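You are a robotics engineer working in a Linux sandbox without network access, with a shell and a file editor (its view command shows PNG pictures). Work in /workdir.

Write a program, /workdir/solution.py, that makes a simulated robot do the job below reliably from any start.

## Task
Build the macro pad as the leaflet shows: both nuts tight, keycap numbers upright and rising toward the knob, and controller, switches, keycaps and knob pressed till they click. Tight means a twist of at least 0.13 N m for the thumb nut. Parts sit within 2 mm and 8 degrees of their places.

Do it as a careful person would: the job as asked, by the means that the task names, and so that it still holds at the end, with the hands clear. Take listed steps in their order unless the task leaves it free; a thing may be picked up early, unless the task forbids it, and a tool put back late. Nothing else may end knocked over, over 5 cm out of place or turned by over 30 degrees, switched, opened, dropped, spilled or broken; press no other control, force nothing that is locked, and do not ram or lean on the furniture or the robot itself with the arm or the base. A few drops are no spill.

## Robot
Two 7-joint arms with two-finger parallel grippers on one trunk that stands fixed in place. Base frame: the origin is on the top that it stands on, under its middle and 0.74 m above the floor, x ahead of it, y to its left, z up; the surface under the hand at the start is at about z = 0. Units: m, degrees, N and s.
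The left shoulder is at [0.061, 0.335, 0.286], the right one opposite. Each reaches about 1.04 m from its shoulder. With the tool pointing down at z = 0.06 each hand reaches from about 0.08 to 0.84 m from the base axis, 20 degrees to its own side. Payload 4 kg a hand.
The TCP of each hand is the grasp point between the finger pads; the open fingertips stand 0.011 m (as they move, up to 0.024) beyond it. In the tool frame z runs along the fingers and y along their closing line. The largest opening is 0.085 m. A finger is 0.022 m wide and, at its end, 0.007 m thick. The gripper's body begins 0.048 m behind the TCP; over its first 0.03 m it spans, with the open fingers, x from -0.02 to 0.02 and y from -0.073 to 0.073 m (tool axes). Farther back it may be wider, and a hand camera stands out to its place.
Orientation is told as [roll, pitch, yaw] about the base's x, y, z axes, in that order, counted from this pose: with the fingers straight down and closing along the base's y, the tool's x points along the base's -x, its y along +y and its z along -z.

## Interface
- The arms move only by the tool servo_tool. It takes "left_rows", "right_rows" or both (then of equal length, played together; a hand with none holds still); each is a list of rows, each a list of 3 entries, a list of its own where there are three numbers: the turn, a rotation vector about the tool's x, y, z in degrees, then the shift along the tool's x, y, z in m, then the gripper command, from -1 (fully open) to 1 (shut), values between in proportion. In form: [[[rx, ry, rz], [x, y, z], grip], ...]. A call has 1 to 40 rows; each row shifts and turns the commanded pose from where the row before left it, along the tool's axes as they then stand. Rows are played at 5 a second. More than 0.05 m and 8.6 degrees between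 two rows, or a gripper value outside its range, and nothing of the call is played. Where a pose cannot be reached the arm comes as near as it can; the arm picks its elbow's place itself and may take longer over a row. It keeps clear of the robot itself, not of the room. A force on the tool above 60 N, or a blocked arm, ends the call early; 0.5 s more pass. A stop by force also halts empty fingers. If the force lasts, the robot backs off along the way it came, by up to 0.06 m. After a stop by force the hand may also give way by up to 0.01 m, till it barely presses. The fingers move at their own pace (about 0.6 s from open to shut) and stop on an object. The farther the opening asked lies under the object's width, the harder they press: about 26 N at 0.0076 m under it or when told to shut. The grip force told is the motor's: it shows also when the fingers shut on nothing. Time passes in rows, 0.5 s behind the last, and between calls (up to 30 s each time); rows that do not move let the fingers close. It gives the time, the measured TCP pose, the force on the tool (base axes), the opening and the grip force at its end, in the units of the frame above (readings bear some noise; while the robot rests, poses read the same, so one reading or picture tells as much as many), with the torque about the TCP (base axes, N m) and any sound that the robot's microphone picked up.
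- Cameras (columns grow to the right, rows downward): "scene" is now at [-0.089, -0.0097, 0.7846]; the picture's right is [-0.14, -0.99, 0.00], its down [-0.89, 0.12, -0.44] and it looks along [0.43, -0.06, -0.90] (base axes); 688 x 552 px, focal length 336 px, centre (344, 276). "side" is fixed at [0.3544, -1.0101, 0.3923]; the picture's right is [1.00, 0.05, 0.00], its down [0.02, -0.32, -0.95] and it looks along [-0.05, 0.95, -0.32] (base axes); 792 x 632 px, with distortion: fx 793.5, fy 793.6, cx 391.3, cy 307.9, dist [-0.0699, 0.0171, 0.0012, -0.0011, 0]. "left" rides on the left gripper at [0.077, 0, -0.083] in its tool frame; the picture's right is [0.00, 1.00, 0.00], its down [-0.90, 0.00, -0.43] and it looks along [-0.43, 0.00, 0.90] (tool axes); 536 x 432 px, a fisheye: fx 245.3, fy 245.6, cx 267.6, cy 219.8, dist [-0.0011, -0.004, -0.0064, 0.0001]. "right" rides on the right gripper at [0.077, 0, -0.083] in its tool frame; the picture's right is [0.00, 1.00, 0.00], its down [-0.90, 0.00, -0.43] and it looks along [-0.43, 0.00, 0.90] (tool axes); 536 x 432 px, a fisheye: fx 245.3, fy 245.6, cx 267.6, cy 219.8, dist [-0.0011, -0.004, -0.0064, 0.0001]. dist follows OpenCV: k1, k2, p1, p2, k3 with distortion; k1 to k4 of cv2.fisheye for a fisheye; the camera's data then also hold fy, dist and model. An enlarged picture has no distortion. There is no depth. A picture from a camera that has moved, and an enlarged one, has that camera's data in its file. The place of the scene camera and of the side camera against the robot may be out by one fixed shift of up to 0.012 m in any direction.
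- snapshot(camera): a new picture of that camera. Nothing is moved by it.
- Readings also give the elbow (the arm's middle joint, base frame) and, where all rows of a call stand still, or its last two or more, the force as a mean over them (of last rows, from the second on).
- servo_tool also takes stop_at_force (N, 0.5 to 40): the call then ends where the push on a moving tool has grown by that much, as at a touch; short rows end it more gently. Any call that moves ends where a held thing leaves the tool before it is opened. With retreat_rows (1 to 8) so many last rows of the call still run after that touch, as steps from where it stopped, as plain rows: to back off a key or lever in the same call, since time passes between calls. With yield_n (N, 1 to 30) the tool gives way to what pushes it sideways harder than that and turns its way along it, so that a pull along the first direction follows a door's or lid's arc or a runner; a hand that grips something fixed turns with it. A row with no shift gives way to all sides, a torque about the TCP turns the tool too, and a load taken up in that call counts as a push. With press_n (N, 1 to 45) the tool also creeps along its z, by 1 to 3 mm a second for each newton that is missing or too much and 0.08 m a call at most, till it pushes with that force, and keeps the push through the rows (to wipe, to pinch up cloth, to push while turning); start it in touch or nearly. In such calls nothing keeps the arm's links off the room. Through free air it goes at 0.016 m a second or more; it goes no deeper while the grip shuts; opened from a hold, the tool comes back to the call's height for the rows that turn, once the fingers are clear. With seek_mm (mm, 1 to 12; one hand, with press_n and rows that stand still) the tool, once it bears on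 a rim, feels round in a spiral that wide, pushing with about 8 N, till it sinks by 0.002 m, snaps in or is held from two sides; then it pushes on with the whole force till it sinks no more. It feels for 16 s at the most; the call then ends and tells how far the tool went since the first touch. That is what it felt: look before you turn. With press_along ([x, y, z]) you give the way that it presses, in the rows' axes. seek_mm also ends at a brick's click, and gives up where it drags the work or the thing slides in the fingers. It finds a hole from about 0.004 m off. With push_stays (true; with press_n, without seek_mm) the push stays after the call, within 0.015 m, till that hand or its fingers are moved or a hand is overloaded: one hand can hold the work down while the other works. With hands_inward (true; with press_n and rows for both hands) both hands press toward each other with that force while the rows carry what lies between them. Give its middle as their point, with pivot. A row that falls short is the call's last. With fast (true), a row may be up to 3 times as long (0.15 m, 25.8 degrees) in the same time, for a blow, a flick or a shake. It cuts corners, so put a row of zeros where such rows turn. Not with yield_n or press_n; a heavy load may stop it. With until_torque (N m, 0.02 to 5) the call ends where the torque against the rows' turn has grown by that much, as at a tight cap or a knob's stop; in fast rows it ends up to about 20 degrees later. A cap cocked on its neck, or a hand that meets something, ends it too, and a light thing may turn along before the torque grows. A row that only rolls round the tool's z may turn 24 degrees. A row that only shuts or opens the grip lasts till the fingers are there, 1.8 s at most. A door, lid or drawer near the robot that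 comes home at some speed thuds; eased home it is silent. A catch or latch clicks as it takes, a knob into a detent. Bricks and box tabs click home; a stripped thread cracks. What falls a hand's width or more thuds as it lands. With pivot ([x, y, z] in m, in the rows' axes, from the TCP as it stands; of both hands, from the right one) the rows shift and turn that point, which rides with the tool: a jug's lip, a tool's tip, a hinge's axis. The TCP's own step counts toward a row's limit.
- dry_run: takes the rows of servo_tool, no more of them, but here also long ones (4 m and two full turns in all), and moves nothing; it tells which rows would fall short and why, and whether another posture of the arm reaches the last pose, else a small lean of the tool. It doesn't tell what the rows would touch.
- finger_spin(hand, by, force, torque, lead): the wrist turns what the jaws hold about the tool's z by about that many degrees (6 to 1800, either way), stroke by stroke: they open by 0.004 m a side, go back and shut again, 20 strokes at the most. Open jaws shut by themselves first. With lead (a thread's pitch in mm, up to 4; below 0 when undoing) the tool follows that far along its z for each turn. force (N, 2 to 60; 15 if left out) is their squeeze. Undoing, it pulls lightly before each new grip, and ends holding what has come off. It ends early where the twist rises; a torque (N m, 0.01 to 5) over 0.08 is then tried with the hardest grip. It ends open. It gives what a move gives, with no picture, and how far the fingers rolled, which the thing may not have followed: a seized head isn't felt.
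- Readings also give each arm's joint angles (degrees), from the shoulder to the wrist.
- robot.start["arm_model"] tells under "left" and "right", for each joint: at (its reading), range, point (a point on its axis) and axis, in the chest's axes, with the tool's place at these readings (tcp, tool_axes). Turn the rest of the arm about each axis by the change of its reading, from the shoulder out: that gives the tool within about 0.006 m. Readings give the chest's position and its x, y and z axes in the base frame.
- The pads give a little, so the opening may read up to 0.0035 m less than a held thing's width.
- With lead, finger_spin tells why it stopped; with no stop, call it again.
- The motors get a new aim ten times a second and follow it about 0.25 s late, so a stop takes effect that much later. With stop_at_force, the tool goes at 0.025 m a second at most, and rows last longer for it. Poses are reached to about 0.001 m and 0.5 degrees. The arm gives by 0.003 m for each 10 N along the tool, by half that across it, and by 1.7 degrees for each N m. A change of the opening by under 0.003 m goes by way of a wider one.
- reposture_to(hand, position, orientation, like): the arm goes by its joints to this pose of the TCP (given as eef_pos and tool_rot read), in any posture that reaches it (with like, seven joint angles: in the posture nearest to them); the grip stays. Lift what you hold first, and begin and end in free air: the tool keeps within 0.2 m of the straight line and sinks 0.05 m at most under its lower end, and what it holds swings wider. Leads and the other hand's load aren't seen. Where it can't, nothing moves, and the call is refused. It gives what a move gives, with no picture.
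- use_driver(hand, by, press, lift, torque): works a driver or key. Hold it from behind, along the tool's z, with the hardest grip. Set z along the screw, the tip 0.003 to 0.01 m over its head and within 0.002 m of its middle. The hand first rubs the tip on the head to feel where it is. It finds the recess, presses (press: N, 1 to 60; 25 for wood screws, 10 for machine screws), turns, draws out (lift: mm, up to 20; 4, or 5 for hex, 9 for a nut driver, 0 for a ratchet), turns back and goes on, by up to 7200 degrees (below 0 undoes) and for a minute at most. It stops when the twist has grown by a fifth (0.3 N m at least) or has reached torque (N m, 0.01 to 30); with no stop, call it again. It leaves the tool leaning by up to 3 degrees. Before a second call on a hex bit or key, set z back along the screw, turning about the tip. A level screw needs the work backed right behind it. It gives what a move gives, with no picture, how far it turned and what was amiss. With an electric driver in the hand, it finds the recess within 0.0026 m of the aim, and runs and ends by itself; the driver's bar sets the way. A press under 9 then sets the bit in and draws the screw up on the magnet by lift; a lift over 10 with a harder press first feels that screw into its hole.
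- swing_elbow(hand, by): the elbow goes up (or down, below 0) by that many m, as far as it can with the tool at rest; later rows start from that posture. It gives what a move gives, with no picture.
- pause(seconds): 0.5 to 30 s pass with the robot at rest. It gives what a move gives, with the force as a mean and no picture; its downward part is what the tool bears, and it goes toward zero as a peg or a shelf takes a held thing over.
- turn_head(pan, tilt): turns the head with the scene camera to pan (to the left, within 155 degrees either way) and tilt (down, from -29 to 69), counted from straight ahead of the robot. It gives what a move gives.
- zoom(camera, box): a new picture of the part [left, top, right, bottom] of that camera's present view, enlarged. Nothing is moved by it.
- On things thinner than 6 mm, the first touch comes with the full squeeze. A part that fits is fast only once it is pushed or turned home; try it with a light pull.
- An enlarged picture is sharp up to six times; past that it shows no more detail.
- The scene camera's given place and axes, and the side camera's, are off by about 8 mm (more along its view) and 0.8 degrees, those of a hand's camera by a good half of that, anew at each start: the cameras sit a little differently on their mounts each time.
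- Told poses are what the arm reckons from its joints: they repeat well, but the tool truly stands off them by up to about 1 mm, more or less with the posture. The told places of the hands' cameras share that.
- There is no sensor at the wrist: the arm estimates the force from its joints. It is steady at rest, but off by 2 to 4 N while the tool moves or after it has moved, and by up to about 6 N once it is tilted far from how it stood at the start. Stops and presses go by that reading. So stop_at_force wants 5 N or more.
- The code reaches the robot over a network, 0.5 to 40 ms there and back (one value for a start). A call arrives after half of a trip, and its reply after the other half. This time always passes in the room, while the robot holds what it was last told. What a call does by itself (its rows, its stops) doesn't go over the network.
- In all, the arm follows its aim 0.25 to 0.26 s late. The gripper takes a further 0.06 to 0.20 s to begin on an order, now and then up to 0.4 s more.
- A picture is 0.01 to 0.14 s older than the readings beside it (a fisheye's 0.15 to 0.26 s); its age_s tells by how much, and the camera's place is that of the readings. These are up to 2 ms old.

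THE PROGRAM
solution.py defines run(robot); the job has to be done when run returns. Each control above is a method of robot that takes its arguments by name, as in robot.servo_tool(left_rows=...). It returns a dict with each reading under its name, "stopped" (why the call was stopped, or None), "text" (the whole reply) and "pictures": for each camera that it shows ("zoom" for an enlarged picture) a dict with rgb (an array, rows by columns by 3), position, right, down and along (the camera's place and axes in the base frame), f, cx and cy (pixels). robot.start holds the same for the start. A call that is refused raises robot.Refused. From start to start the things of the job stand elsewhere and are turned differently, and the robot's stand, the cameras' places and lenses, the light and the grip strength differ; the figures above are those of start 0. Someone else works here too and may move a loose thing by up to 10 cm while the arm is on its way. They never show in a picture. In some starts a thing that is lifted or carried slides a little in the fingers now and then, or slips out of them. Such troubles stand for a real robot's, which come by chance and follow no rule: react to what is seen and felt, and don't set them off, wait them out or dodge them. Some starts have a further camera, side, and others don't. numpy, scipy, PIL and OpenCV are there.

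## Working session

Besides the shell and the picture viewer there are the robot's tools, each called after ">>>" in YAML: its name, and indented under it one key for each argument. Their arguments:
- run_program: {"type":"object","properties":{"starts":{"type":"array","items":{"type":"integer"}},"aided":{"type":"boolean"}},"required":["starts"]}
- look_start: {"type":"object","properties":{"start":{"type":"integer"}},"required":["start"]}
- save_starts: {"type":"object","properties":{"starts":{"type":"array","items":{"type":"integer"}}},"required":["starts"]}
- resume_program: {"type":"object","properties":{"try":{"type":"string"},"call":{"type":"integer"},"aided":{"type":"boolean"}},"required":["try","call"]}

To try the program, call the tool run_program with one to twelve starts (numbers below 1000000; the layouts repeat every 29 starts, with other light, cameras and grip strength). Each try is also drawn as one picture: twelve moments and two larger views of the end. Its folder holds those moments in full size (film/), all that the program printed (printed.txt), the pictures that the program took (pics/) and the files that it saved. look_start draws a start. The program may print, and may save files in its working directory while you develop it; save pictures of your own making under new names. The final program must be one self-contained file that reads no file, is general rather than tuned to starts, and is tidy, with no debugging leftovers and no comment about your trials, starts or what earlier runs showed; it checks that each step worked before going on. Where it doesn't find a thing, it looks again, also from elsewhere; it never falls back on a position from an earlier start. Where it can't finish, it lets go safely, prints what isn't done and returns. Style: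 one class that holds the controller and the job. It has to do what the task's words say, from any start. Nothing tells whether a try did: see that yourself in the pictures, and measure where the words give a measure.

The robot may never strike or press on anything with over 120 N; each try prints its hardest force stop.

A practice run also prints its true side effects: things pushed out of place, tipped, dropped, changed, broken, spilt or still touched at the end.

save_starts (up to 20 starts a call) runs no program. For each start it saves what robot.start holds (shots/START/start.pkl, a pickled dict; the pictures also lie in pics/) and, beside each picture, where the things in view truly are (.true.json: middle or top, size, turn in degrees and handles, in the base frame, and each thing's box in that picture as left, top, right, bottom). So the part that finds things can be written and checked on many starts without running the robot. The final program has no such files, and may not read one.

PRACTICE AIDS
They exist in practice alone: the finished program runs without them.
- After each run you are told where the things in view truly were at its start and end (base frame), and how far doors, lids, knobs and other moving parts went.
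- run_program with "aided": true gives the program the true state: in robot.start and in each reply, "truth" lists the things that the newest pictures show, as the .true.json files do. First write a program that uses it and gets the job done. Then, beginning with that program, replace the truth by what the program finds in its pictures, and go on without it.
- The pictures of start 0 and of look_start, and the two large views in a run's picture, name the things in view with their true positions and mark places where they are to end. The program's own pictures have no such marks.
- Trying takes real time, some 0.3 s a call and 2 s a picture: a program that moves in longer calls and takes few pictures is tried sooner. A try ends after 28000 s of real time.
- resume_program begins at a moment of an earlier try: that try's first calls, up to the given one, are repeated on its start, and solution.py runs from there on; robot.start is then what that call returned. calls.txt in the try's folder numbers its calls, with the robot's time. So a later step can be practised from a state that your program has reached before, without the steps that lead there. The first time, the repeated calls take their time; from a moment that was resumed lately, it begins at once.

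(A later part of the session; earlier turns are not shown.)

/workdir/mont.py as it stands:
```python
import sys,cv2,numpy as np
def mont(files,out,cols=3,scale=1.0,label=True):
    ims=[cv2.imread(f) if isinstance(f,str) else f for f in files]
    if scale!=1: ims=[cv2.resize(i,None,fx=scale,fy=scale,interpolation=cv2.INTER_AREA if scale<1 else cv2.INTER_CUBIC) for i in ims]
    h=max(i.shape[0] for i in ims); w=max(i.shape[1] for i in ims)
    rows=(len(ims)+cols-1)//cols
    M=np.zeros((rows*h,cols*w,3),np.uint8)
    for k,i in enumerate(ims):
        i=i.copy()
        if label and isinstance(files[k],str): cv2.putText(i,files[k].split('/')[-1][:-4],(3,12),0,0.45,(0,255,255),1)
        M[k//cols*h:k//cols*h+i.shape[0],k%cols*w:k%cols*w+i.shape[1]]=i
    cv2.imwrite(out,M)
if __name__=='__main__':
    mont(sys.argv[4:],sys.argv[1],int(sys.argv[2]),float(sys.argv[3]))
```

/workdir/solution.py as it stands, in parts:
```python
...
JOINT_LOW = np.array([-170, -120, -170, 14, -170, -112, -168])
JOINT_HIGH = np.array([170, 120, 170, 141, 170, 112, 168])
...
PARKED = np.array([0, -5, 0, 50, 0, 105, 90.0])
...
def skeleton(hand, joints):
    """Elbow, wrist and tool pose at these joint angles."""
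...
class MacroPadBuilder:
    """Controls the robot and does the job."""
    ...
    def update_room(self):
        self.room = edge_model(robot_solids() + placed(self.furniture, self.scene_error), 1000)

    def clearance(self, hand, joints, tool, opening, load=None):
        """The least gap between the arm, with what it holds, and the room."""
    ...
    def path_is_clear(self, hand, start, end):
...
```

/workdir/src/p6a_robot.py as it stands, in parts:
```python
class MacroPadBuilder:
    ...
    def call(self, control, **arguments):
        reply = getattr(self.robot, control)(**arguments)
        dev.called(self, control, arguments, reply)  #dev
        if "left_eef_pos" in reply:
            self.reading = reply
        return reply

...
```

```bash
cd /workdir; cat src/p6d_job.py; cat build.py dev/hooks.py dev/exp.py
```

```text
    # ------------------------------------------------------------ the pad

    def note_fitted(self, part, seat):
        self.fitted.append((part, seat))
        self.update_assembly()

    def update_assembly(self):
        pieces = list(self.kit.base.model.pieces)
        for part, seat in self.fitted:
            pieces += placed(part.model.pieces, seat)
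        self.assembly = edge_model(pieces, 0.8)

    def find_pad(self):
        """Finds the base with all that is on it."""
        whole = Record(**{**vars(self.kit.base), "model": self.assembly})
        if self.fitted:
            whole.colours = ("dark", "yellow", "green", "grey")
        found = self.find(whole, None if self.pad is None else self.pad[:3, 3])
        self.pad = fit(self.assembly, levelled(found.pose), [found.view], (3, 3, 0.7, 0.1, 0.1, 2))

    def correct_scene_camera(self):
        """Shifts what the head's camera saw by as much as it is out at the base."""
        seen = [fit(self.assembly, shift(x, y) @ self.pad, self.surveys[:1], (10, 10, 0.01, 0.01, 0.01, 1), (4, 3, 2, 1.3))
                for x, y in itertools.product(np.arange(-0.024, 0.025, 0.008), repeat=2)]
        seen = max(seen, key=lambda pose: match(self.assembly, pose, self.surveys[:1]))
        self.scene_error = shift(*(self.pad - seen)[:2, 3])
        for view in self.surveys[:7]:
            view.pose = self.scene_error @ view.pose
        self.update_room()
        dev.note("scene error", self.scene_error[:2, 3] / MM)  #dev

    def measure_pad(self, views, cover):
        """Measures the pad anew in views from close by; tells whether it is still where it was."""
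        for view in views:
            view.covers = [view.covers[0], cover]
        pose = fit(self.assembly, levelled(self.pad), views, (1.5, 1.5, 0.5, 0.15, 0.15, 0.4), (20, 12, 8, 5, 3, 2, 1.3))
        clear = match(self.assembly, pose, views)
        dev.show("pad", views[0], [(self.assembly, pose)], clear, difference(pose, self.pad)[:3] / MM, dev.pp(pose))  #dev
        if clear > 0.45:
            self.pad = pose
        return clear > 0.45

    # ------------------------------------------------------------ setting parts in

    def misfit(self, part, pose, seat):
        """How a pose differs from the seat: sideways and in height (m), and in tilt and heading (degrees)."""
        own = inverse(self.pad @ seat) @ pose
        step = 360 if part.legend else part.likeness
        return Record(side=np.linalg.norm(own[:2, 3]), height=own[2, 3], tilt=tilt(own),
                      heading=0 if part.round else abs((heading(own) + step / 2) % step - step / 2))

    def set_in(self, hand, seat):
        """Carries the held part to its seat and lowers it in as far as it goes lightly; tells whether it went in."""
        load = self.held[hand]
        part, arrived = load.part, False

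        def tool_at(height):
            if part.round:
                way.target = seat @ turn("z", heading(inverse(self.pad) @ way.column.bottom @ load.pose))
            return self.pad @ raised(way.target, height) @ inverse(load.pose)

        for _ in range(6):
            way = self.seating(hand, load, seat)
            if way is None:
                break
            dev.note("seating", way.cost, way.height, way.column.gap, np.round(way.column.joints), tilt(way.column.bottom))  #dev
            if not arrived or angle(way.column.top, self.aim[hand]) > 25:
                if arrived:
                    self.leave(hand)
                arrived = self.enter(way.column)
                if not (arrived and self.measure_held(hand)):
                    break
                if angle(tool_at(0), way.column.bottom) > 3:
                    continue
            planned = tool_at(0)
            views = self.look_at_seat(hand, seat, tool_at(part.entry + (0.014 if part.long else 0.009)))
            if not self.measure_held(hand, views):
                break
            if not self.measure_pad(views, (part.model, self.tool(hand) @ load.pose)):
                self.leave(hand)
                self.find_pad()
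                arrived = False
                continue
            if distance(planned, tool_at(0)) > 0.008 or angle(planned, tool_at(0)) > 4:
                continue
            if part.long:
                self.glide(hand, tool_at(part.entry + 0.014))
                self.glide(hand, tool_at(part.entry + 0.006), 0.05)
                if not self.measure_held(hand):
                    break
            self.nudge(hand, tool_at(part.entry + 2.5 * MM))
            stopped = self.glide(hand, tool_at(way.height - 1 * MM), 0.01, stop_at_force=7)
            dev.note("set in", stopped, (inverse(self.pad @ way.target) @ self.tool(hand) @ load.pose)[:3, 3] / MM, self.reading[f"{hand}_wrist_force"])  #dev
            seen = self.measure_held(hand)
            off = self.misfit(part, self.tool(hand) @ load.pose, seat)
            dev.note("off", seen, off.side / MM, off.height / MM, off.tilt, off.heading)  #dev
            if seen and off.height < part.started and off.side < 1.8 * MM and off.tilt < (3 if part.long else 8):
                return True
            self.glide(hand, raised(self.aim[hand], max(part.entry - off.height, 0) + 0.005), 0.04)
            if not self.holds(hand):
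                break
        self.leave(hand)
        return False

    def look_at_seat(self, hand, seat, above):
        """Pictures of the held part and its seat together; a long part is held aside to show the studs."""
        load = self.held[hand]
        if not load.part.long:
            self.glide(hand, above, 0.08)
            return [self.look(hand, apply(self.pad @ seat, (0, 0, load.part.entry + 0.005)), 4.5)]
        aside = max((above @ shift(y=side * 0.05) for side in (-1, 1)),
                    key=lambda tool: self.clearance(hand, self.joints(hand), tool, load.width, load))
        self.glide(hand, raised(aside, 0.025))
        self.glide(hand, aside, 0.08)
        between = (aside[:3, 3] - above[:3, 3]) / 2
        return [self.look(hand, apply(self.pad, (x * MM, y * MM, 0.035)) + between, 2.8) for x, y in STUDS]

    def install(self, part, seat):
        """Fetches a part and fixes it in its seat, starting over whenever a step does not work out."""
        near, self.failed_grasps = None, []
        for _ in range(8):
            found = self.find(part, near, self.pad @ seat)
            near = found.pose[:3, 3]
            direct = tilt(found.pose) < 45 and (found.read or not part.legend)
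            plan = direct and self.plan_grasp(part, found, seat)
            direct = bool(plan)
            plan = plan or self.plan_grasp(part, found, None)
            if plan is None:
                raise RuntimeError(f"the {part.name} lies where the fingers cannot get at it")
            if not self.pick_up(part, found, plan):
                continue
            self.visited.append((None, near))
            hand = plan.column.hand
            if direct and self.set_in(hand, seat) and self.fasten(hand, part, seat):
                return
            if self.holds(hand):
                near = self.put_down(hand)
            else:
                near = self.tool(hand)[:3, 3]
            self.visited = [(name, place) for name, place in self.visited if np.linalg.norm((place - near)[:2]) > 0.03]
        raise RuntimeError(f"the {part.name} would not go into its place")

    # ------------------------------------------------------------ fixing parts

    def see_in_seat(self, hand, part, seat, zoom=4.5):
        """The pose of a part that is in or on its seat, in the pad's frame; None if it is not there."""
        places = [(x * MM, y * MM, 0) for x, y in STUDS] if part.long else [part.middle]
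        views = [self.look(hand, apply(self.pad @ seat, place), zoom) for place in places]
        guess = self.pad @ seat
        headings = np.arange(0, part.likeness, 7.5) if part is self.kit.nut else range(0, 360, 90) if part.legend else [0]
        starts = [raised(guess, height) @ turn("z", by) for height in np.arange(0, part.entry, MM) for by in headings]
        pose = search(part.model, starts, views, (1, 1, 2, 2, 2, 6), 3)
        clear = match(part.model, pose, views)
        self.measure_pad(views, (part.model, pose))
        dev.show("seated", views[-1], [(part.model, pose)], clear, dev.pp(inverse(self.pad @ seat) @ pose))  #dev
        return inverse(self.pad) @ pose if clear > 0.8 * part.clear else None

    def free_roll(self, hand):
        """How far the hand can be rolled back and forth from where it is; the elbow swings along."""
        limits = []
        for way in (-5, 5):
            joints, by = self.joints(hand), 0
            while abs(by) < 300:
                step = np.r_[0, 0, 0, np.radians(way) * self.aim[hand][:3, 2]]
                before, joints = joints, follow(hand, joints, step)
                beyond = np.maximum(JOINT_LOW - joints, joints - JOINT_HIGH) > 0
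                beyond[2] = abs(joints[2]) > 50
                gap = self.clearance(hand, joints, self.aim[hand] @ turn("z", by + way), 0.03)
                tighter = gap < self.clearance(hand, before, self.aim[hand] @ turn("z", by), 0.03)
                if (beyond & (np.abs(joints) > np.abs(before))).any() or gap < 0.008 and tighter:
                    break
                by += way
            limits.append(by)
        return limits

    def screw_down(self, hand, seat):
        """Runs the nut down its stud, and on till the hardest grip slips round it; tells whether it is tight.

        The nut looks the same every 22.5 degrees. Each stroke is half of that off a whole number of these,
        so the next picture shows whether the nut went along.
        """
        nut, width, stuck = self.kit.nut, self.held[hand].width, 0
        pose = inverse(self.pad) @ self.tool(hand) @ self.held[hand].pose
        for _ in range(60):
            height = pose[2, 3] - seat[2, 3]
            wanted = max((height - 0.4 * MM) / PITCH * 360, 57)
            back, forth = self.free_roll(hand)
            dev.note("roll", back, forth, self.joints(hand))  #dev
            regrip = forth < min(wanted, 100) and back < -30
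            if regrip:
                self.set_opening(hand, width + 8 * MM)
                self.roll(hand, back)
                pose, forth = self.see_in_seat(hand, nut, seat), self.free_roll(hand)[1]
                if pose is None:
                    return False
                place = apply(self.pad @ pose, (0, 0, 4.5 * MM + finger_reach(width)))
                self.nudge(hand, upright_tool(place, heading(self.aim[hand])))
                self.set_opening(hand, 0)
                self.glide(hand, raised(self.aim[hand], -MM))
            by, before = (min(wanted, forth) - 11.25) // 22.5 * 22.5 + 11.25, heading(pose)
            if by < 30 or self.roll(hand, by, by / 360 * PITCH):
                return False
            pose = self.see_in_seat(hand, nut, seat)
            if pose is None or not self.holds(hand):
                return False
            turned = abs((heading(pose) - before + 11.25) % 22.5 - 11.25)
            stuck = stuck + (0.5 if regrip else 1) if turned < 4 and height < 1.2 * MM else 0
            dev.note("stroke", by, (pose[2, 3] - seat[2, 3]) / MM, turned, self.width(hand) / MM, self.reading[f"{hand}_wrist_force"], self.reading[f"{hand}_moment"])  #dev
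            if stuck >= 2:
                return True
        return False

    def press(self, hand, part, seat, pose):
        """Presses on the part with the shut fingers till it clicks; tells whether it did."""
        top = apply(self.pad @ pose, (0, 0, part.model.corners[:, 2].max()))
        tips = fingers_shape(0).points
        tips = tips[tips[:, 2] > 0]
        options = []
        for by, lean in itertools.product(range(0, 360, 30), (0, 15, -15, 30, 45)):
            tool = upright_tool((0, 0, 0), heading(self.pad) + by, lean)
            tool = shift(*(top - apply(tool, (-7.4 * MM * np.sign(lean), 0, finger_reach(0))))) @ tool
            column = self.column(hand, tool, 0, 0.008)
            if column is not None:
                gap = gaps(self.assembly, apply(inverse(self.pad) @ raised(tool, -0.006), tips)).min()
                options.append((self.effort(column) + 0.02 * abs(lean) + 0.15 * max(2 - gap / MM, 0), column))
        if not options:
            return False
        column = min(options, key=lambda option: option[0])[1]
        self.glide(hand, raised(self.aim[hand], top[2] + 0.038 - self.aim[hand][2, 3]), 0.06)
        self.opening[hand] = 0
        if angle(column.bottom, self.aim[hand]) > 35:
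            self.leave(hand, 0)
            if not self.enter(column):
                return False
        self.glide(hand, column.near, 0.06)
        self.nudge(hand, raised(column.bottom, 0.003))
        return dev.press(self, hand, column)

    def fasten(self, hand, part, seat):
        """Fixes a part that has been set into its seat; tells whether it then sits as it should."""
        fixed = part is not self.kit.nut or self.screw_down(hand, seat)
        pose = inverse(self.pad) @ self.tool(hand) @ self.held[hand].pose
        self.let_go(hand)
        if not part.long and part is not self.kit.nut:
            fixed = self.press(hand, part, seat, pose)
        self.glide(hand, raised(self.aim[hand], 0.03), 0.08)
        self.set_opening(hand, 0.05)
        pose = self.see_in_seat(hand, part, seat)
        self.leave(hand, 0)
        if fixed and pose is not None:
            self.note_fitted(part, pose if part.round else seat)
            return True
        raise RuntimeError("not fixed")

    def steps(self):
        kit = self.kit
        parts = [kit.board, kit.plate, kit.nut, kit.controller, kit.switch, *kit.caps, kit.knob]
        return [(part, seat) for part in parts for seat in part.seats]

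    def build(self):
        if self.pad is None:
            for hand in HANDS:
                self.park(hand)
                self.calibrate(hand)
            self.survey()
            self.update_assembly()
            self.find_pad()
            self.correct_scene_camera()
        for part, seat in self.steps()[len(self.fitted):]:
            dev.checkpoint(self, part)  #dev
            self.install(part, seat)
        dev.checkpoint(self, None)  #dev


def run(robot):
    dev.prepare(robot)  #dev
    builder = MacroPadBuilder(robot)
    dev.restore(builder)  #dev
    try:
        builder.build()
    except (RuntimeError, robot.Refused) as trouble:
        print("Not finished:", trouble)
import sys,glob,json,re
src=''.join(open(f).read() for f in sorted(glob.glob('/workdir/src/p*.py')))
if sys.argv[1:2]==['final']:
    src=''.join(l for l in src.splitlines(True) if not l.rstrip().endswith('#dev'))
else:
    cfg=dict(a.split('=') for a in sys.argv[1:]); cfg={k:(v if k=='state' else json.loads(v)) for k,v in cfg.items()}
    json.dump(cfg,open('/workdir/dev/cfg.json','w'))
    hooks=open('/workdir/dev/hooks.py').read()
    src=src.replace("def run(robot):",hooks+"\n\ndef run(robot):")
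open('/workdir/solution.py','w').write(src); compile(src,'solution.py','exec'); print(len(src.splitlines()),'lines')
# development hooks (exec'd into the dev solution's namespace)
import pickle,os,sys,time,json
class Dev:
    n=0; calls=0; log=None; t=0; cfg={}
    def fmt(s,a):
        if isinstance(a,(float,np.floating)): return f"{a:.3f}"
        if isinstance(a,np.ndarray): return '['+' '.join(f"{x:.2f}" if abs(x)<1e4 and x!=int(x) else f"{x:.0f}" for x in a.ravel())+']'
        if isinstance(a,(tuple,list)): return '('+' '.join(s.fmt(x) for x in a)+')'
        return str(a).split(' hand): the force on the tool changed')[0]
    def note(s,*a):
        if s.log is None: s.log=open('log.txt','w',buffering=1); s.t0=time.time()
        print(f"c{s.calls} t{s.t:.0f} r{time.time()-s.t0:.0f}",*map(s.fmt,a),file=s.log)
    def pp(s,T): return f"[{T[0,3]*1000:.1f} {T[1,3]*1000:.1f} {T[2,3]*1000:.1f}] yaw {heading(T):.1f} tilt {tilt(T):.1f}"
    def called(s,b,control,args,reply):
        s.calls+=1; s.t=reply.get('t',s.t)
        txt=reply.get('text','')
        if control not in('zoom','snapshot'):
            extra=[l for l in txt.split('\n') if l.strip() and not l.startswith(('t:','left_','right_','chest','head pan','stopped','left joints allow','right joints allow'))]
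            if extra: s.note('TEXT',control,extra)
        if reply.get('stopped') and 'stop_at_force' not in args: s.note('STOP',control,reply['stopped'])
    def show(s,name,view,items,*a):
        s.n+=1; name=f"{s.calls:03d}_{name.replace(' ','')}"; s.note(name,*a); os.makedirs('dbg',exist_ok=True)
        im=np.clip(view.rgb[:,:,::-1]*1.35,0,255).astype(np.uint8).copy()
        for model,pose in items:
            idx,px,n=visible_edges(model,pose,view,900)
            if not len(idx): continue
            o,c=nearest_edges(view,px,n,1.5); w=c*np.exp(-0.5*(o/1.5)**2)
            for p,k in zip(px,w): cv2.circle(im,(int(round(p[0]*8)),int(round(p[1]*8))),6,(255,255,0) if k>0.4 else (255,0,255),-1,cv2.LINE_AA,3)
        cv2.imwrite(f'dbg/{name}.jpg',im)
        pickle.dump(dict(png=cv2.imencode('.jpg',view.rgb,[1,97])[1],pose=view.pose,f=view.f,centre=view.centre,poses=[p for _,p in items],covers=[p for _,p in view.covers],width=s.b.reading['left_width'],width_r=s.b.reading['right_width']),open(f'dbg/{name}.pkl','wb'))
    def peek(s,b,hand,name,point):
        if s.cfg.get('peek'): s.show(name,b.look(hand,point,5),[])
    def state(s,b):
        d={k:v for k,v in vars(b).items() if k not in('robot','reading','kit','assembly','room','fitted')}
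        d['fitted']=[(p.name,seat) for p,seat in b.fitted]
        d['surveys']=[Record(rgb=v.rgb,pose=v.pose,f=v.f,centre=v.centre) for v in b.surveys[:7]]
        return d
    def checkpoint(s,b,part):
        s.note('=====',len(b.fitted),part and part.name)
        if s.cfg.get('save',True): pickle.dump(s.state(b),open(f'state_{s.calls}.pkl','wb'))
        if len(b.fitted)>=s.cfg.get('until',99): raise RuntimeError('until')
    def prepare(s,robot):
        if robot.start['t']>0: robot.start['pictures']=dict(left=None,right=None)
    def restore(s,b):
        s.b=b; s.cfg=json.load(open('/workdir/dev/cfg.json'))
        if b.robot.start['t']>0:
            d=pickle.load(open(s.cfg['state'],'rb')); s.calls=int(s.cfg['state'].split('_')[-1][:-4])
            parts={p.name:p for p,_ in b.steps()}
            d['fitted']=[(parts[n],seat) for n,seat in d['fitted']]
            d['surveys']=[add_tints(make_view(dict(rgb=v.rgb,f=v.f,cx=v.centre[0]+.5,cy=v.centre[1]+.5),v.pose)) for v in d['surveys']]
            vars(b).update(d); b.update_room(); b.update_assembly()
            if 'exp' in s.cfg:
                b.aim={h:b.tool(h) for h in HANDS}; b.opening={h:b.width(h) for h in HANDS}; s.calls=s.cfg.get('call',s.calls)
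                b.build=lambda: globals()['exp%d'%s.cfg['exp']](b)
dev=Dev()
if os.path.exists('/workdir/dev/exp.py'): exec(open('/workdir/dev/exp.py').read())
def _press(b,hand,column):
    z0=column.bottom[2,3]
    for f in (8,8,8,8):
        s=b.glide(hand,raised(b.aim[hand],-0.012),0.01,stop_at_force=f if 0 else 25)
        dev.note('press',s,(b.tool(hand)[2,3]-z0)/MM,b.reading[hand+'_wrist_force'])
        if s: break
    return True
dev.press=_press
def exp4(b):
    hand='right'; log=[]
    def rec(tag): 
        log.append((tag,b.joints(hand),b.tool(hand))); dev.note(tag,np.round(b.joints(hand)),np.round(b.reading[hand+'_elbow'],2))
    for place,q7,seq in [((0.27,-0.10,0.08),150,[46]*6+[-46]*6),((0.27,-0.10,0.08),60,[40]*3+[-40]*3+[120,-120]*2),((0.30,0.10,0.08),150,[69]*4+[-69]*4),((0.27,-0.10,0.08),150,['slow'])]:
        tool=upright_tool(place,0); j=posture(hand,tool,0)
        tool=tool@turn('z',(q7-j[6])*JOINT_SIGNS[hand][6]); j[6]=q7
        b.travel(hand,tool,j); rec('start')
        for by in seq:
            if by=='slow':
                b.glide(hand,b.aim[hand]@turn('z',140)); rec('slow'); b.glide(hand,b.aim[hand]@turn('z',140)); rec('slow')
            else: b.roll(hand,by); rec(by)
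    pickle.dump(log,open('roll.pkl','wb'))
```

```bash
cd /workdir; grep -n 'STOP\|heard\|stops so far: [123]' runs/016_start2/log.txt | awk '!seen[$NF $(NF-1) $(NF-2) $(NF-3) $(NF-4) $(NF-5)]++ || /heard|STOP/' | cut -c1-260 | head -60; grep -v 'TEXT' runs/016_start2/log.txt | sed -n '/===== 11/,/===== 13/p' | cut -c1-200; ls runs/016_start2; cat runs/016_start2/printed.txt | tail
```

```text
105:c421 t499 r323 TEXT servo_tool (heard: snap)
169:c557 t651 r521 TEXT servo_tool (heard: snap)
197:c634 t761 r637 TEXT servo_tool (heard: snap)
216:c672 t805 r683 TEXT servo_tool (heard: snap)
274:c697 t838 r720 TEXT reposture_to (stops so far: 1, the hardest at 62 N)
275:c697 t838 r720 STOP reposture_to stopped (left hand): the force on the tool passed its limit at 62 N (the readings are from after the stop); the commanded pose is now the measured one
324:c740 t903 r790 TEXT servo_tool (heard: snap stops so far: 1, the hardest at 62 N)
376:c782 t958 r866 TEXT servo_tool (heard: snap stops so far: 1, the hardest at 62 N)
421:c817 t1003 r929 TEXT servo_tool (heard: snap stops so far: 1, the hardest at 62 N)
445:c836 t1041 r975 TEXT reposture_to (stops so far: 2, the hardest at 62 N)
446:c836 t1041 r975 STOP reposture_to stopped (left hand): the force on the tool passed its limit at 60 N (the readings are from after the stop); the commanded pose is now the measured one
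453:c842 t1054 r990 TEXT reposture_to (stops so far: 3, the hardest at 62 N)
454:c842 t1054 r990 STOP reposture_to stopped (left hand): the force on the tool passed its limit at 60 N (the readings are from after the stop); the commanded pose is now the measured one
486:c869 t1098 r1040 TEXT servo_tool (heard: snap stops so far: 3, the hardest at 62 N)
538:c910 t1158 r1112 TEXT servo_tool (heard: snap, pop stops so far: 3, the hardest at 62 N)
c828 t1015 r948 ===== 11 keycap F1
c833 t1033 r967 833_keycapF1 0.724 0.551 0.542 [326.5 -302.4 -2.2] yaw 23.1 tilt 1.9
c833 t1033 r967 legend 0.587 [326.5 -302.4 -2.2] yaw -66.9 tilt 1.9
c833 t1033 r967 grasp left (0 -156.893 0) 0.000 0.635 0.005 0.712 0.019 [67 64 0 37 0 79 90]
c836 t1041 r975 STOP reposture_to stopped (left hand): the force on the tool passed its limit at 60 N (the readings are from after the stop); the commanded pose is now the measured one
c840 t1047 r983 840_keycapF1 0.650 0.533 0.538 [326.5 -302.3 -1.8] yaw 23.0 tilt 2.0
c840 t1047 r983 legend 0.573 [326.5 -302.3 -1.8] yaw -67.0 tilt 2.0
c840 t1047 r983 grasp left (90 -66.984 -2) 0.000 0.635 0.136 0.663 0.019 [67 67 0 30 -0 85 -0]
c842 t1054 r990 STOP reposture_to stopped (left hand): the force on the tool passed its limit at 60 N (the readings are from after the stop); the commanded pose is now the measured one
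c847 t1062 r999 847_keycapF1 0.648 0.538 0.541 [326.6 -302.3 -2.5] yaw 22.8 tilt 1.9
c847 t1062 r999 legend 0.563 [326.6 -302.3 -2.5] yaw -67.2 tilt 1.9
c847 t1062 r999 grasp left (0 22.817 0) 0.000 0.595 0.006 0.917 0.019 [67 64 0 37 -0 79 -90]
c853 t1081 r1014 853_close 0.609 [325.2 -302.7 -1.3] yaw -67.8 tilt 3.2
c855 t1084 r1016 down None [-0.03 0.16 -0.33] (1.600 -0.100 1.400)
c856 t1085 r1017 shut 0.018 29.000 (1.200 0.200 1.700)
c860 t1088 r1021 860_held 0.713 [0.02 -0.41 -0.38] [0.12 0.95 -1.01] 0.017
c860 t1088 r1021 seating 0.257 0.001 0.027 [53 26 0 118 -7 37 -50] 175.842
c864 t1094 r1031 864_held 0.733 [0.60 0.07 0.15] [0.99 -0.23 1.62] 0.017
c867 t1096 r1035 867_held 0.766 [-0.20 -0.07 -0.20] [0.95 0.06 -0.54] 0.017
c867 t1096 r1035 867_pad 0.598 [-0.19 0.90 0.24] [265.3 -26.0 -0.4] yaw -87.7 tilt 0.1
c869 t1098 r1040 set in None [0.06 -0.15 0.60] (-0.100 -1.200 3.000)
c871 t1099 r1043 871_held 0.754 [0.18 -0.07 -0.21] [-0.35 0.21 0.34] 0.017
c871 t1099 r1043 off True 0.047 0.792 0.356 0.353
c879 t1107 r1051 press None 0.017 (-1.100 3.300 22.000)
c880 t1109 r1055 press stopped in row 6 (left 0.417 (0.400 0.700 4.700)
c884 t1112 r1058 884_pad 0.658 [0.10 0.07 0.02] [265.4 -25.9 -0.4] yaw -87.4 tilt 0.1
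c884 t1112 r1058 884_seated 0.702 [-0.1 0.6 2.2] yaw 179.9 tilt 1.8
c885 t1113 r1059 ===== 12 keycap F2
c890 t1127 r1071 890_keycapF2 0.688 0.473 0.587 [385.1 -304.8 0.0] yaw 6.0 tilt 2.1
c890 t1127 r1071 legend 0.584 [385.1 -304.8 0.0] yaw 6.0 tilt 2.1
c890 t1127 r1071 grasp right (90 5.975 0) 0.002 0.659 0.162 0.843 0.021 [4 22 -0 125 0 32 2]
c894 t1138 r1079 894_close 0.570 [383.6 -303.7 -1.1] yaw 6.0 tilt 2.9
c896 t1140 r1082 down None [-0.19 0.13 -0.12] (0.800 0.900 -0.800)
c897 t1141 r1083 shut 0.018 28.900 (0.900 0.800 -0.800)
c901 t1144 r1088 901_held 0.729 [0.53 -0.98 -0.04] [-1.38 0.40 -0.10] 0.018
c901 t1144 r1088 seating 0.289 0.000 0.026 [57 26 -0 117 -3 34 -142] 177.076
c904 t1153 r1102 904_held 0.808 [-0.31 0.65 -0.87] [0.01 -0.08 0.97] 0.018
c907 t1155 r1106 907_held 0.769 [-0.04 0.18 0.42] [-0.18 0.03 0.27] 0.018
c907 t1155 r1106 907_pad 0.551 [0.13 1.02 0.53] [265.5 -24.9 0.1] yaw -87.3 tilt 0.1
c910 t1158 r1112 set in None [0.35 0.28 -0.19] (2.200 0.100 1.000)
c912 t1159 r1115 912_held 0.798 [0.01 0.09 -0.07] [0.18 -0.02 -0.05] 0.018
c912 t1159 r1115 off True 0.420 -0.121 0.375 0.031
c919 t1166 r1125 press None 0.083 (-0.700 -3.500 21.500)
c920 t1168 r1131 press stopped in row 6 (right 0.283 (1.400 -0.700 3.600)
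c924 t1172 r1136 924_pad 0.577 [0.02 -0.18 -0.05] [265.5 -25.1 0.1] yaw -87.1 tilt 0.1
c924 t1172 r1136 924_seated 0.630 [0.5 -0.1 1.3] yaw 90.6 tilt 1.4
c925 t1173 r1137 ===== 13 keycap F3
calls.txt
dbg
film
film.png
log.txt
pics
printed.txt
solution.py
state_234.pkl
state_384.pkl
state_434.pkl
state_570.pkl
state_640.pkl
state_678.pkl
state_746.pkl
state_788.pkl
state_828.pkl
state_885.pkl
state_925.pkl
Not finished: the keycap F3 would not go into its place
```

View /workdir/start0/pics/000_scene.png

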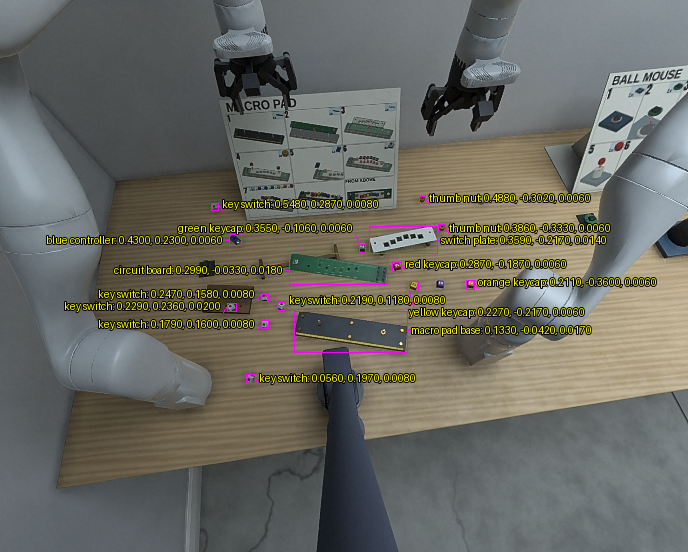

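```bash
cd /workdir; sed -n '265,290p' runs/016_start2/log.txt | cut -c1-220; grep -n '' runs/016_start2/calls.txt | sed -n '690,700p;828,853p' | cut -c1-330; ls runs/016_start2/film
```

```text
c696 t831 r715 refused [69 50 40 91 -16 77 35] [48.70 28.43 20.32 111.14 38.36 34.06 -9.40] it found no way there; nothing moved
c696 t831 r715 refused [69 50 40 91 -16 77 35] [58.90 32.23 22.49 100.18 32.90 44.74 12.42] it found no way there; nothing moved
c696 t831 r715 no path [62 22 -7 133 88 -14 -58] [69 50 40 91 -16 77 35]
c696 t831 r715 refused [68 49 41 95 -15 75 37] [51.49 26.85 15.34 107.26 33.24 37.09 -3.68] it found no way there; nothing moved
c696 t831 r716 refused [68 49 41 95 -15 75 37] [58.95 34.04 20.11 112.59 34.62 29.57 -27.93] it found no way there; nothing moved
c696 t831 r716 refused [68 49 41 95 -15 75 37] [48.40 27.90 20.68 112.70 38.69 32.94 -8.52] it found no way there; nothing moved
c696 t831 r716 no path [62 22 -7 133 88 -14 -58] [68 49 41 95 -15 75 37]
c696 t831 r716 refused [75 49 20 85 -14 82 8] [50.11 32.80 11.83 98.33 32.43 27.92 -49.04] it found no way there; nothing moved
c696 t831 r717 refused [75 49 20 85 -14 82 8] [100.11 20.50 4.86 99.36 35.84 39.02 -4.18] it found no way there; nothing moved
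c697 t838 r720 TEXT reposture_to (stops so far: 1, the hardest at 62 N)
c697 t838 r720 STOP reposture_to stopped (left hand): the force on the tool passed its limit at 62 N (the readings are from after the stop); the commanded pose is now the measured one
c698 t844 r726 TEXT reposture_to (stops so far: 1, the hardest at 62 N)
c699 t845 r727 TEXT servo_tool (stops so far: 1, the hardest at 62 N)
c700 t848 r729 TEXT servo_tool (stops so far: 1, the hardest at 62 N)
c701 t849 r730 TEXT servo_tool (stops so far: 1, the hardest at 62 N)
c702 t850 r730 TEXT servo_tool (stops so far: 1, the hardest at 62 N)
c703 t851 r731 TEXT servo_tool (stops so far: 1, the hardest at 62 N)
c704 t853 r732 TEXT reposture_to (stops so far: 1, the hardest at 62 N)
c705 t856 r735 TEXT reposture_to (stops so far: 1, the hardest at 62 N)
c706 t856 r736 TEXT pause (stops so far: 1, the hardest at 62 N)
c708 t856 r737 708_switch 0.671 0.692 0.772 [426.2 -73.7 8.5] yaw -109.0 tilt 30.2
c708 t856 r738 grasp right (0 -19.003 30) 0.002 0.781 0.218 1.426 0.008 [60 31 -0 120 56 36 -128]
c709 t862 r740 TEXT reposture_to (stops so far: 1, the hardest at 62 N)
c710 t873 r748 TEXT reposture_to (stops so far: 1, the hardest at 62 N)
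c711 t875 r749 TEXT servo_tool (stops so far: 1, the hardest at 62 N)
c712 t876 r750 TEXT pause (stops so far: 1, the hardest at 62 N)
690:690 827.0 s servo_tool
691:691 827.6 s servo_tool
692:692 828.8 s servo_tool
693:693 829.8 s pause
694:694 829.8 s zoom
695:695 830.7 s servo_tool
696:696 831.4 s servo_tool
697:697 837.6 s reposture_to
698:698 844.0 s reposture_to
699:699 845.3 s servo_tool
700:700 847.6 s servo_tool
828:828 1014.6 s servo_tool
829:829 1027.7 s reposture_to
830:830 1032.2 s reposture_to
831:831 1033.2 s pause
832:832 1033.2 s zoom
833:833 1033.2 s zoom
834:834 1037.9 s reposture_to
835:835 1040.1 s reposture_to
836:836 1041.1 s reposture_to
837:837 1045.9 s reposture_to
838:838 1046.9 s pause
839:839 1046.9 s zoom
840:840 1046.9 s zoom
841:841 1052.0 s reposture_to
842:842 1053.6 s reposture_to
843:843 1056.2 s reposture_to
844:844 1060.8 s reposture_to
845:845 1061.8 s pause
846:846 1061.8 s zoom
847:847 1061.8 s zoom
848:848 1068.0 s reposture_to
849:849 1070.8 s reposture_to
850:850 1079.0 s reposture_to
851:851 1080.3 s servo_tool
852:852 1081.3 s pause
853:853 1081.3 s zoom
00_267s.png
01_312s.png
02_350s.png
03_411s.png
04_485s.png
05_538s.png
06_631s.png
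07_707s.png
08_831s.png
09_974s.png
10_1083s.png
11_1257s.png
```

View /workdir/runs/016_start2/film.png

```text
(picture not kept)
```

```bash
cd /workdir; cat >> dev/exp.py <<'EOF'
def exp5(b):
    print(b.robot.start['text'])
    b.call('turn_head',pan=0,tilt=60)
    for c in ('scene','left'): b.call('snapshot',camera=c)
EOF
python3 build.py state=/workdir/runs/016_start2/state_828.pkl exp=5 call=836 save=false; sed -n '258,266p' runs/016_start2/log.txt | cut -c1-200
```

```text
1618 lines
c696 t831 r713 refused [47 48 0 82 7 81 10] [34.85 35.27 -5.31 109.19 47.96 48.58 -35.36] it found no way there; nothing moved
c696 t831 r713 no path [62 22 -7 133 88 -14 -58] [47 48 0 82 7 81 10]
c696 t831 r714 refused [46 47 0 85 8 79 11] [37.11 26.69 0.38 107.91 50.16 34.98 -21.56] it found no way there; nothing moved
c696 t831 r714 refused [46 47 0 85 8 79 11] [47.32 30.49 2.55 96.95 44.71 45.67 0.25] it found no way there; nothing moved
c696 t831 r714 refused [46 47 0 85 8 79 11] [34.13 34.52 -5.31 110.92 48.36 47.53 -34.93] it found no way there; nothing moved
c696 t831 r714 no path [62 22 -7 133 88 -14 -58] [46 47 0 85 8 79 11]
c696 t831 r715 refused [69 50 40 91 -16 77 35] [59.25 34.57 19.75 111.04 34.29 30.69 -28.81] it found no way there; nothing moved
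c696 t831 r715 refused [69 50 40 91 -16 77 35] [48.70 28.43 20.32 111.14 38.36 34.06 -9.40] it found no way there; nothing moved
c696 t831 r715 refused [69 50 40 91 -16 77 35] [58.90 32.23 22.49 100.18 32.90 44.74 12.42] it found no way there; nothing moved
```

>>> resume_program:
  try: "016_start2"
  call: 836

```text
start 2: the program ran to its end; ended at 1039 s after 3 calls; force stops 2, the hardest at 64 N; side effects: none; picture: runs/017_start2/film.png
truly, at the start (base frame, m): macro pad base middle [0.269, -0.031, 0.017], turned -89.0 degrees; circuit board middle [0.39, 0.079, 0.023], turned -90.0 degrees; switch plate middle [0.353, -0.165, 0.014], turned -90.0 degrees; thumb nut middle [0.38, -0.402, 0.006], turned 149.0 degrees; thumb nut middle [0.094, -0.075, 0.006], turned -163.0 degrees; blue controller middle [0.203, 0.372, 0.006], turned -133.0 degrees; key switch middle [0.131, -0.124, 0.008], turned -101.0 degrees; key switch middle [0.2, 0.103, 0.008], turned 51.0 degrees; key switch middle [0.352, 0.229, 0.008], turned 49.0 degrees; key switch middle [0.162, 0.139, 0.008], turned 2.0 degrees; key switch middle [0.169, -0.035, 0.008], turned 113.0 degrees; key switch middle [0.199, 0.051, 0.008], turned 45.0 degrees; red keycap middle [0.326, -0.303, 0.006], turned -67.0 degrees; orange keycap middle [0.385, -0.305, 0.006], turned 6.0 degrees; yellow keycap middle [0.193, -0.358, 0.006], turned -113.0 degrees; green keycap middle [0.463, -0.342, 0.006], turned -71.0 degrees
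truly, at the end (base frame, m): macro pad base middle [0.266, -0.026, 0.017], turned -87.0 degrees; circuit board middle [0.266, -0.026, 0.029], turned -87.0 degrees; switch plate middle [0.266, -0.026, 0.022], turned -87.0 degrees; thumb nut middle [0.274, -0.102, 0.03], turned -177.0 degrees; thumb nut middle [0.267, 0.05, 0.03], turned -153.0 degrees; blue controller middle [0.261, 0.086, 0.026], turned -87.0 degrees; key switch middle [0.449, -0.085, 0.008], turned -97.0 degrees; key switch middle [0.27, -0.055, 0.026], turned 92.0 degrees; key switch middle [0.266, -0.074, 0.026], turned -87.0 degrees; key switch middle [0.258, 0.021, 0.026], turned -87.0 degrees; key switch middle [0.263, 0.002, 0.026], turned -87.0 degrees; key switch middle [0.269, -0.017, 0.026], turned -86.0 degrees; red keycap middle [0.326, -0.303, 0.006], turned -67.0 degrees; orange keycap middle [0.385, -0.305, 0.006], turned 6.0 degrees; yellow keycap middle [0.193, -0.358, 0.006], turned -113.0 degrees; green keycap middle [0.463, -0.342, 0.006], turned -71.0 degrees
t: 1037.6
left_eef_pos: [0.6658, 0.1698, 0.5656]
left_tool_rot: [-33.0, 15.2, 98.0]
left_wrist_force: [-3.6, -0.4, 1.0]
left_moment: [0.1, 0.11, 0.06]
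left_width: 0.0502
left_grasp_force: 0.1
left_joint angles: [16.5, 23.0, 3.4, 39.8, -1.5, 81.2, 63.4]
left_elbow: [0.2199, 0.288, 0.673]
right_eef_pos: [0.4001, -0.33, 0.659]
right_tool_rot: [30.0, 0.1, -89.9]
right_wrist_force: [3.2, -0.4, 0.2]
right_moment: [0.04, 0.34, 0.07]
right_width: 0.0505
right_grasp_force: 0.0
right_joint angles: [-1.3, -5.0, -0.5, 50.0, -0.6, 105.0, 90.6]
right_elbow: [0.0231, -0.3349, 0.7051]
chest position: [-0.0002, -0.0001, 0.2858]
chest axes: [[1.0, -0.0001, 0.0001], [0.0001, 1.0, 0.0], [-0.0001, 0.0, 1.0]]
head pan, tilt: [-0.1, 66.0]
stops so far: 2, the hardest at 64 N
stopped (left hand): the force on the tool passed its limit at 60 N (the readings are from after the stop); the commanded pose is now the measured one
```

```bash
cd /workdir; cat dev/lib.py | head -40; python3 - <<'EOF'
import pickle,numpy as np,sys
sys.path.insert(0,'/workdir')
from types import SimpleNamespace
d=pickle.load(open('runs/016_start2/state_828.pkl','rb'))
for f in d['furniture']: print(f.corners.min(0).round(3),f.corners.max(0).round(3))
print(d['scene_error'][:3,3])
EOF
ls runs/017_start2/pics; python3 mont.py /tmp/m.png 2 1 runs/017_start2/pics/*.png
```

```text
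import sys,glob,pickle
sys.path.insert(0,'/workdir')
from mont import mont
for _f in sorted(glob.glob('/workdir/src/p[0-5]*.py')): exec(compile(open(_f).read(),_f,'exec'))
np.set_printoptions(precision=3,suppress=True,linewidth=170)
def draw(view,items,scale=1,gain=1.3,crop=None):
    im=np.clip(view.rgb[:,:,::-1]*float(gain),0,255).astype(np.uint8)
    im=cv2.resize(im,None,fx=scale,fy=scale,interpolation=cv2.INTER_CUBIC)
    for model,pose in items:
        idx,px,n=visible_edges(model,pose,view,3000)
        if not len(idx): continue
        o,c=nearest_edges(view,px,n,1.5); w=c*np.exp(-0.5*(o/1.5)**2)
        for p,k in zip(px,w):
            q=(p+0.5)*scale-0.5
            cv2.circle(im,(int(round(q[0]*8)),int(round(q[1]*8))),6,(255,255,0) if k>0.4 else (255,0,255),-1,cv2.LINE_AA,3)
    if crop is not None:
        c=((project(view,items[0][1][:3,3]))*scale).astype(int); c=np.clip(c,crop//2,np.array(im.shape[1::-1])-crop//2)
        im=im[c[1]-crop//2:c[1]+crop//2,c[0]-crop//2:c[0]+crop//2]
    return im
def pp(T): return f"[{T[0,3]*1000:.2f} {T[1,3]*1000:.2f} {T[2,3]*1000:.2f}] yaw {heading(T):.2f} tilt {tilt(T):.2f}"
def bundle(build,dims,free,pose,pics,cams,fitcam=False,reaches=(12,8,5,3,2,1.5,1.2),vs=(0.3,0.03),lee=(50,50,50,50,50,50),dsig=1.0,covers=None):
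    """joint fit: pose, dims, camera offsets (cams[hand] 4x4 in camera frame), per-view wobble"""
    views=[make_view(p) for p in pics]; told=[v.pose.copy() for v in views]
    if covers:
        for v,p in zip(views,pics): v.covers=covers(p)
    hands=['left','right']; nv=len(views); nd=len(free); N=6+nd+12+6*nv
    wob=np.zeros((nv,6)); d0=dict(dims); dims=dict(dims); pose0=pose.copy()
    for reach in reaches:
        for it in range(4):
            m=build(dims); dm=[]
            for k in free:
                for eps in (1e-4,-1e-4):
                    m2=build({**dims,k:dims[k]+eps})
                    if m2.points.shape==m.points.shape: break
                dm.append((m2.points-m.points)/eps)
            H=np.zeros((N,N)); g=np.zeros(N)
            pr=np.r_[np.array(lee[:3])*MM,np.radians(lee[3:]),[dsig]*nd,([5e-3]*3+[0.01]*3 if fitcam else [1e-8]*6)*2,([vs[0]*MM]*3+[np.radians(vs[1])]*3)*nv]**-2.0
            cur=np.r_[difference(pose,pose0),[dims[k]-d0[k] for k in free],difference(cams['left'],np.eye(4)),difference(cams['right'],np.eye(4)),wob.ravel()]
            if not fitcam: cur[6+nd:18+nd]=0
            H+=np.diag(pr); g-=pr*cur; sc=[]
[-1.     0.598  0.   ] [2.    1.598 2.   ]
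[ 0.692 -2.     0.   ] [1.692 2.    2.   ]
[ 0.448 -0.846  0.   ] [ 0.692 -0.738  0.3  ]
[ 0.442 -0.189  0.002] [0.659 0.251 0.265]
[ 0.00702663 -0.00459913  0.        ]
899_scene.json
899_scene.png
900_left.json
900_left.png
```

View /tmp/m.png

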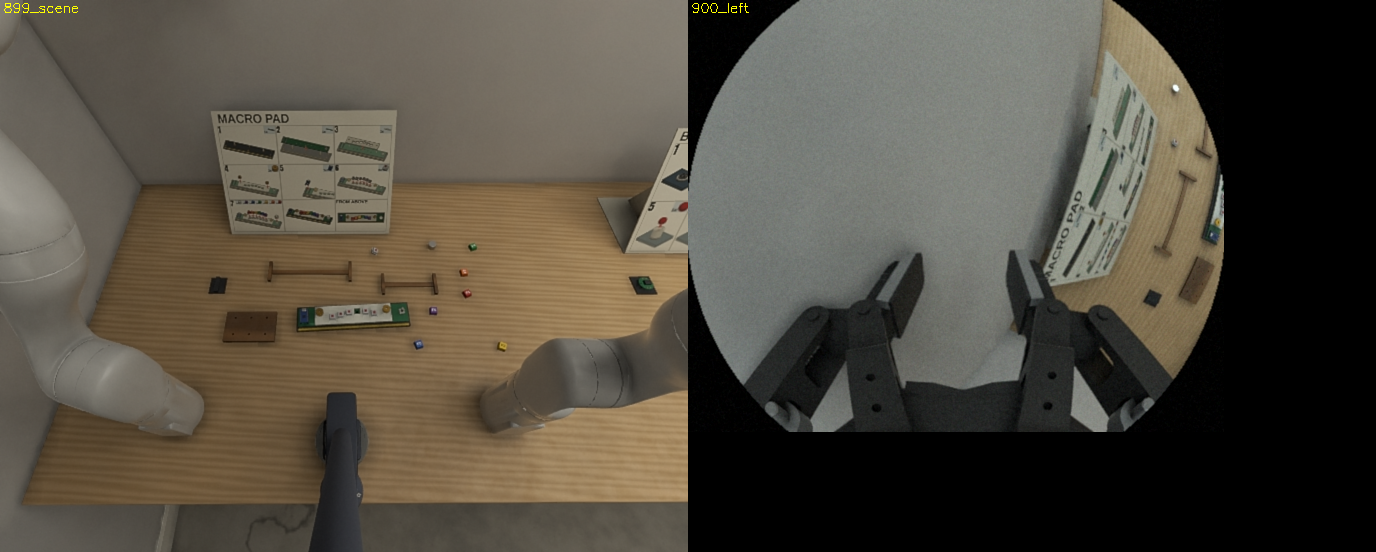

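```bash
cd /workdir; cat > dev/t_path.py <<'EOF'
import sys,pickle,glob
sys.path.insert(0,'/workdir')
exec(open('/workdir/solution.py').read())
np.set_printoptions(precision=3,suppress=True,linewidth=170)
d=pickle.load(open('runs/016_start2/state_828.pkl','rb'))
b=MacroPadBuilder.__new__(MacroPadBuilder); vars(b).update(d); b.update_room()
b.reading={'left_width':0.05}; hand='left'
start=PARKED.copy(); joints=np.array([67,64,0,37,0,79,90.])
chance = np.random.default_rng(0)
detours = [None] + [np.clip((start + joints) / 2 + [0, -10, 0, 0, 0, 5, 0] + chance.normal(size=7)* [30, 15, 8, 20, 10, 15, 60] * (0.2 + i / 150), JOINT_LOW, JOINT_HIGH) for i in range(300)]
n=0
for via in detours:
    legs=[start,joints] if via is None else [start,via,joints]
    if all(b.path_is_clear(hand,*l) for l in zip(legs,legs[1:])):
        print(via); n+=1
        for a,c in zip(legs,legs[1:]):
            for q in np.linspace(a,c,6): print('   ',q.round(),skeleton(hand,q)[2][:3,3],b.clearance(hand,q,skeleton(hand,q)[2],0.05))
        if n==2: break
q=np.array([16.5,23,3.4,39.8,-1.5,81.2,63.4]); print(skeleton(hand,q)[2][:3,3],b.clearance(hand,q,skeleton(hand,q)[2],0.05))
for q in np.linspace(start,joints,9): print('   ',q.round(),skeleton(hand,q)[2][:3,3],b.clearance(hand,q,skeleton(hand,q)[2],0.05))
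EOF
python3 dev/t_path.py; sed -n '440,446p' runs/016_start2/log.txt | cut -c1-200
```

```text
[14.938 27.088  5.345 32.948 -4.963 85.858 65.711]
    [  0.  -5.   0.  50.   0. 105.  90.] [0.4   0.33  0.659] 0.05147949158280263
    [  3.   1.   1.  47.  -1. 101.  85.] [0.462 0.311 0.651] 0.052068487984570866
    [ 6.  8.  2. 43. -2. 97. 80.] [0.522 0.286 0.637] 0.050548659506649884
    [ 9. 14.  3. 40. -3. 94. 75.] [0.579 0.256 0.617] 0.04693905339992699
    [12. 21.  4. 36. -4. 90. 71.] [0.632 0.22  0.592] 0.026795207752947532
    [15. 27.  5. 33. -5. 86. 66.] [0.68  0.18  0.562] -0.02103752015956028
    [15. 27.  5. 33. -5. 86. 66.] [0.68  0.18  0.562] -0.02103752015956028
    [25. 34.  4. 34. -4. 84. 71.] [0.672 0.053 0.475] -0.01624687853990479
    [36. 42.  3. 35. -3. 83. 75.] [ 0.629 -0.068  0.383] 0.009175436208182952
    [46. 49.  2. 35. -2. 82. 80.] [ 0.553 -0.174  0.289] 0.019093457377943213
    [57. 57.  1. 36. -1. 80. 85.] [ 0.449 -0.254  0.195] 0.029320886500799642
    [67. 64.  0. 37.  0. 79. 90.] [ 0.328 -0.302  0.101] 0.04144827885575714
[ 16.038  33.71   -1.171  38.14    0.579  89.278 149.671]
    [  0.  -5.   0.  50.   0. 105.  90.] [0.4   0.33  0.659] 0.05147949158280263
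    [  3.   3.  -0.  48.   0. 102. 102.] [0.466 0.306 0.633] 0.05192729215267744
    [  6.  10.  -0.  45.   0.  99. 114.] [0.527 0.275 0.597] 0.049310069481722674
    [ 10.  18.  -1.  43.   0.  96. 126.] [0.581 0.238 0.553] 0.04367553651535133
    [ 13.  26.  -1.  41.   0.  92. 138.] [0.628 0.196 0.501] 0.03512641289100016
    [ 16.  34.  -1.  38.   1.  89. 150.] [0.666 0.15  0.441] 0.010148882022799517
    [ 16.  34.  -1.  38.   1.  89. 150.] [0.666 0.15  0.441] 0.010148882022799517
    [ 26.  40.  -1.  38.   0.  87. 138.] [0.647 0.035 0.378] 0.013177947983865845
    [ 36.  46.  -1.  38.   0.  85. 126.] [ 0.601 -0.074  0.311] 0.011008727109970792
    [ 47.  52.  -0.  37.   0.  83. 114.] [ 0.529 -0.17   0.242] 0.024010690594313155
    [ 57.  58.  -0.  37.   0.  81. 102.] [ 0.437 -0.248  0.172] 0.03127009394623273
    [67. 64.  0. 37.  0. 79. 90.] [ 0.328 -0.302  0.101] 0.04144827885575714
[0.665 0.171 0.567] -0.006595134437672449
    [  0.  -5.   0.  50.   0. 105.  90.] [0.4   0.33  0.659] 0.05147949158280263
    [  8.   4.   0.  48.   0. 102.  90.] [0.467 0.27  0.622] 0.051783231385243766
    [17. 12.  0. 47.  0. 98. 90.] [0.517 0.192 0.573] 0.04828753983979811
    [25. 21.  0. 45.  0. 95. 90.] [0.546 0.102 0.514] 0.04107148221941448
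    [34. 30.  0. 44.  0. 92. 90.] [0.55  0.006 0.445] 0.030298270740603872
    [42. 38.  0. 42.  0. 89. 90.] [ 0.529 -0.09   0.368] 0.01621157304252563
    [50. 47.  0. 40.  0. 86. 90.] [ 0.483 -0.178  0.284] 0.013720648619502854
    [59. 55.  0. 39.  0. 82. 90.] [ 0.414 -0.251  0.194] 0.026246290042759385
    [67. 64.  0. 37.  0. 79. 90.] [ 0.328 -0.302  0.101] 0.04144827885575714
c833 t1033 r967 833_keycapF1 0.724 0.551 0.542 [326.5 -302.4 -2.2] yaw 23.1 tilt 1.9
c833 t1033 r967 legend 0.587 [326.5 -302.4 -2.2] yaw -66.9 tilt 1.9
c833 t1033 r967 grasp left (0 -156.893 0) 0.000 0.635 0.005 0.712 0.019 [67 64 0 37 0 79 90]
c834 t1038 r972 TEXT reposture_to (stops so far: 1, the hardest at 62 N)
c835 t1040 r974 TEXT reposture_to (stops so far: 1, the hardest at 62 N)
c836 t1041 r975 TEXT reposture_to (stops so far: 2, the hardest at 62 N)
c836 t1041 r975 STOP reposture_to stopped (left hand): the force on the tool passed its limit at 60 N (the readings are from after the stop); the commanded pose is now the measured one
```

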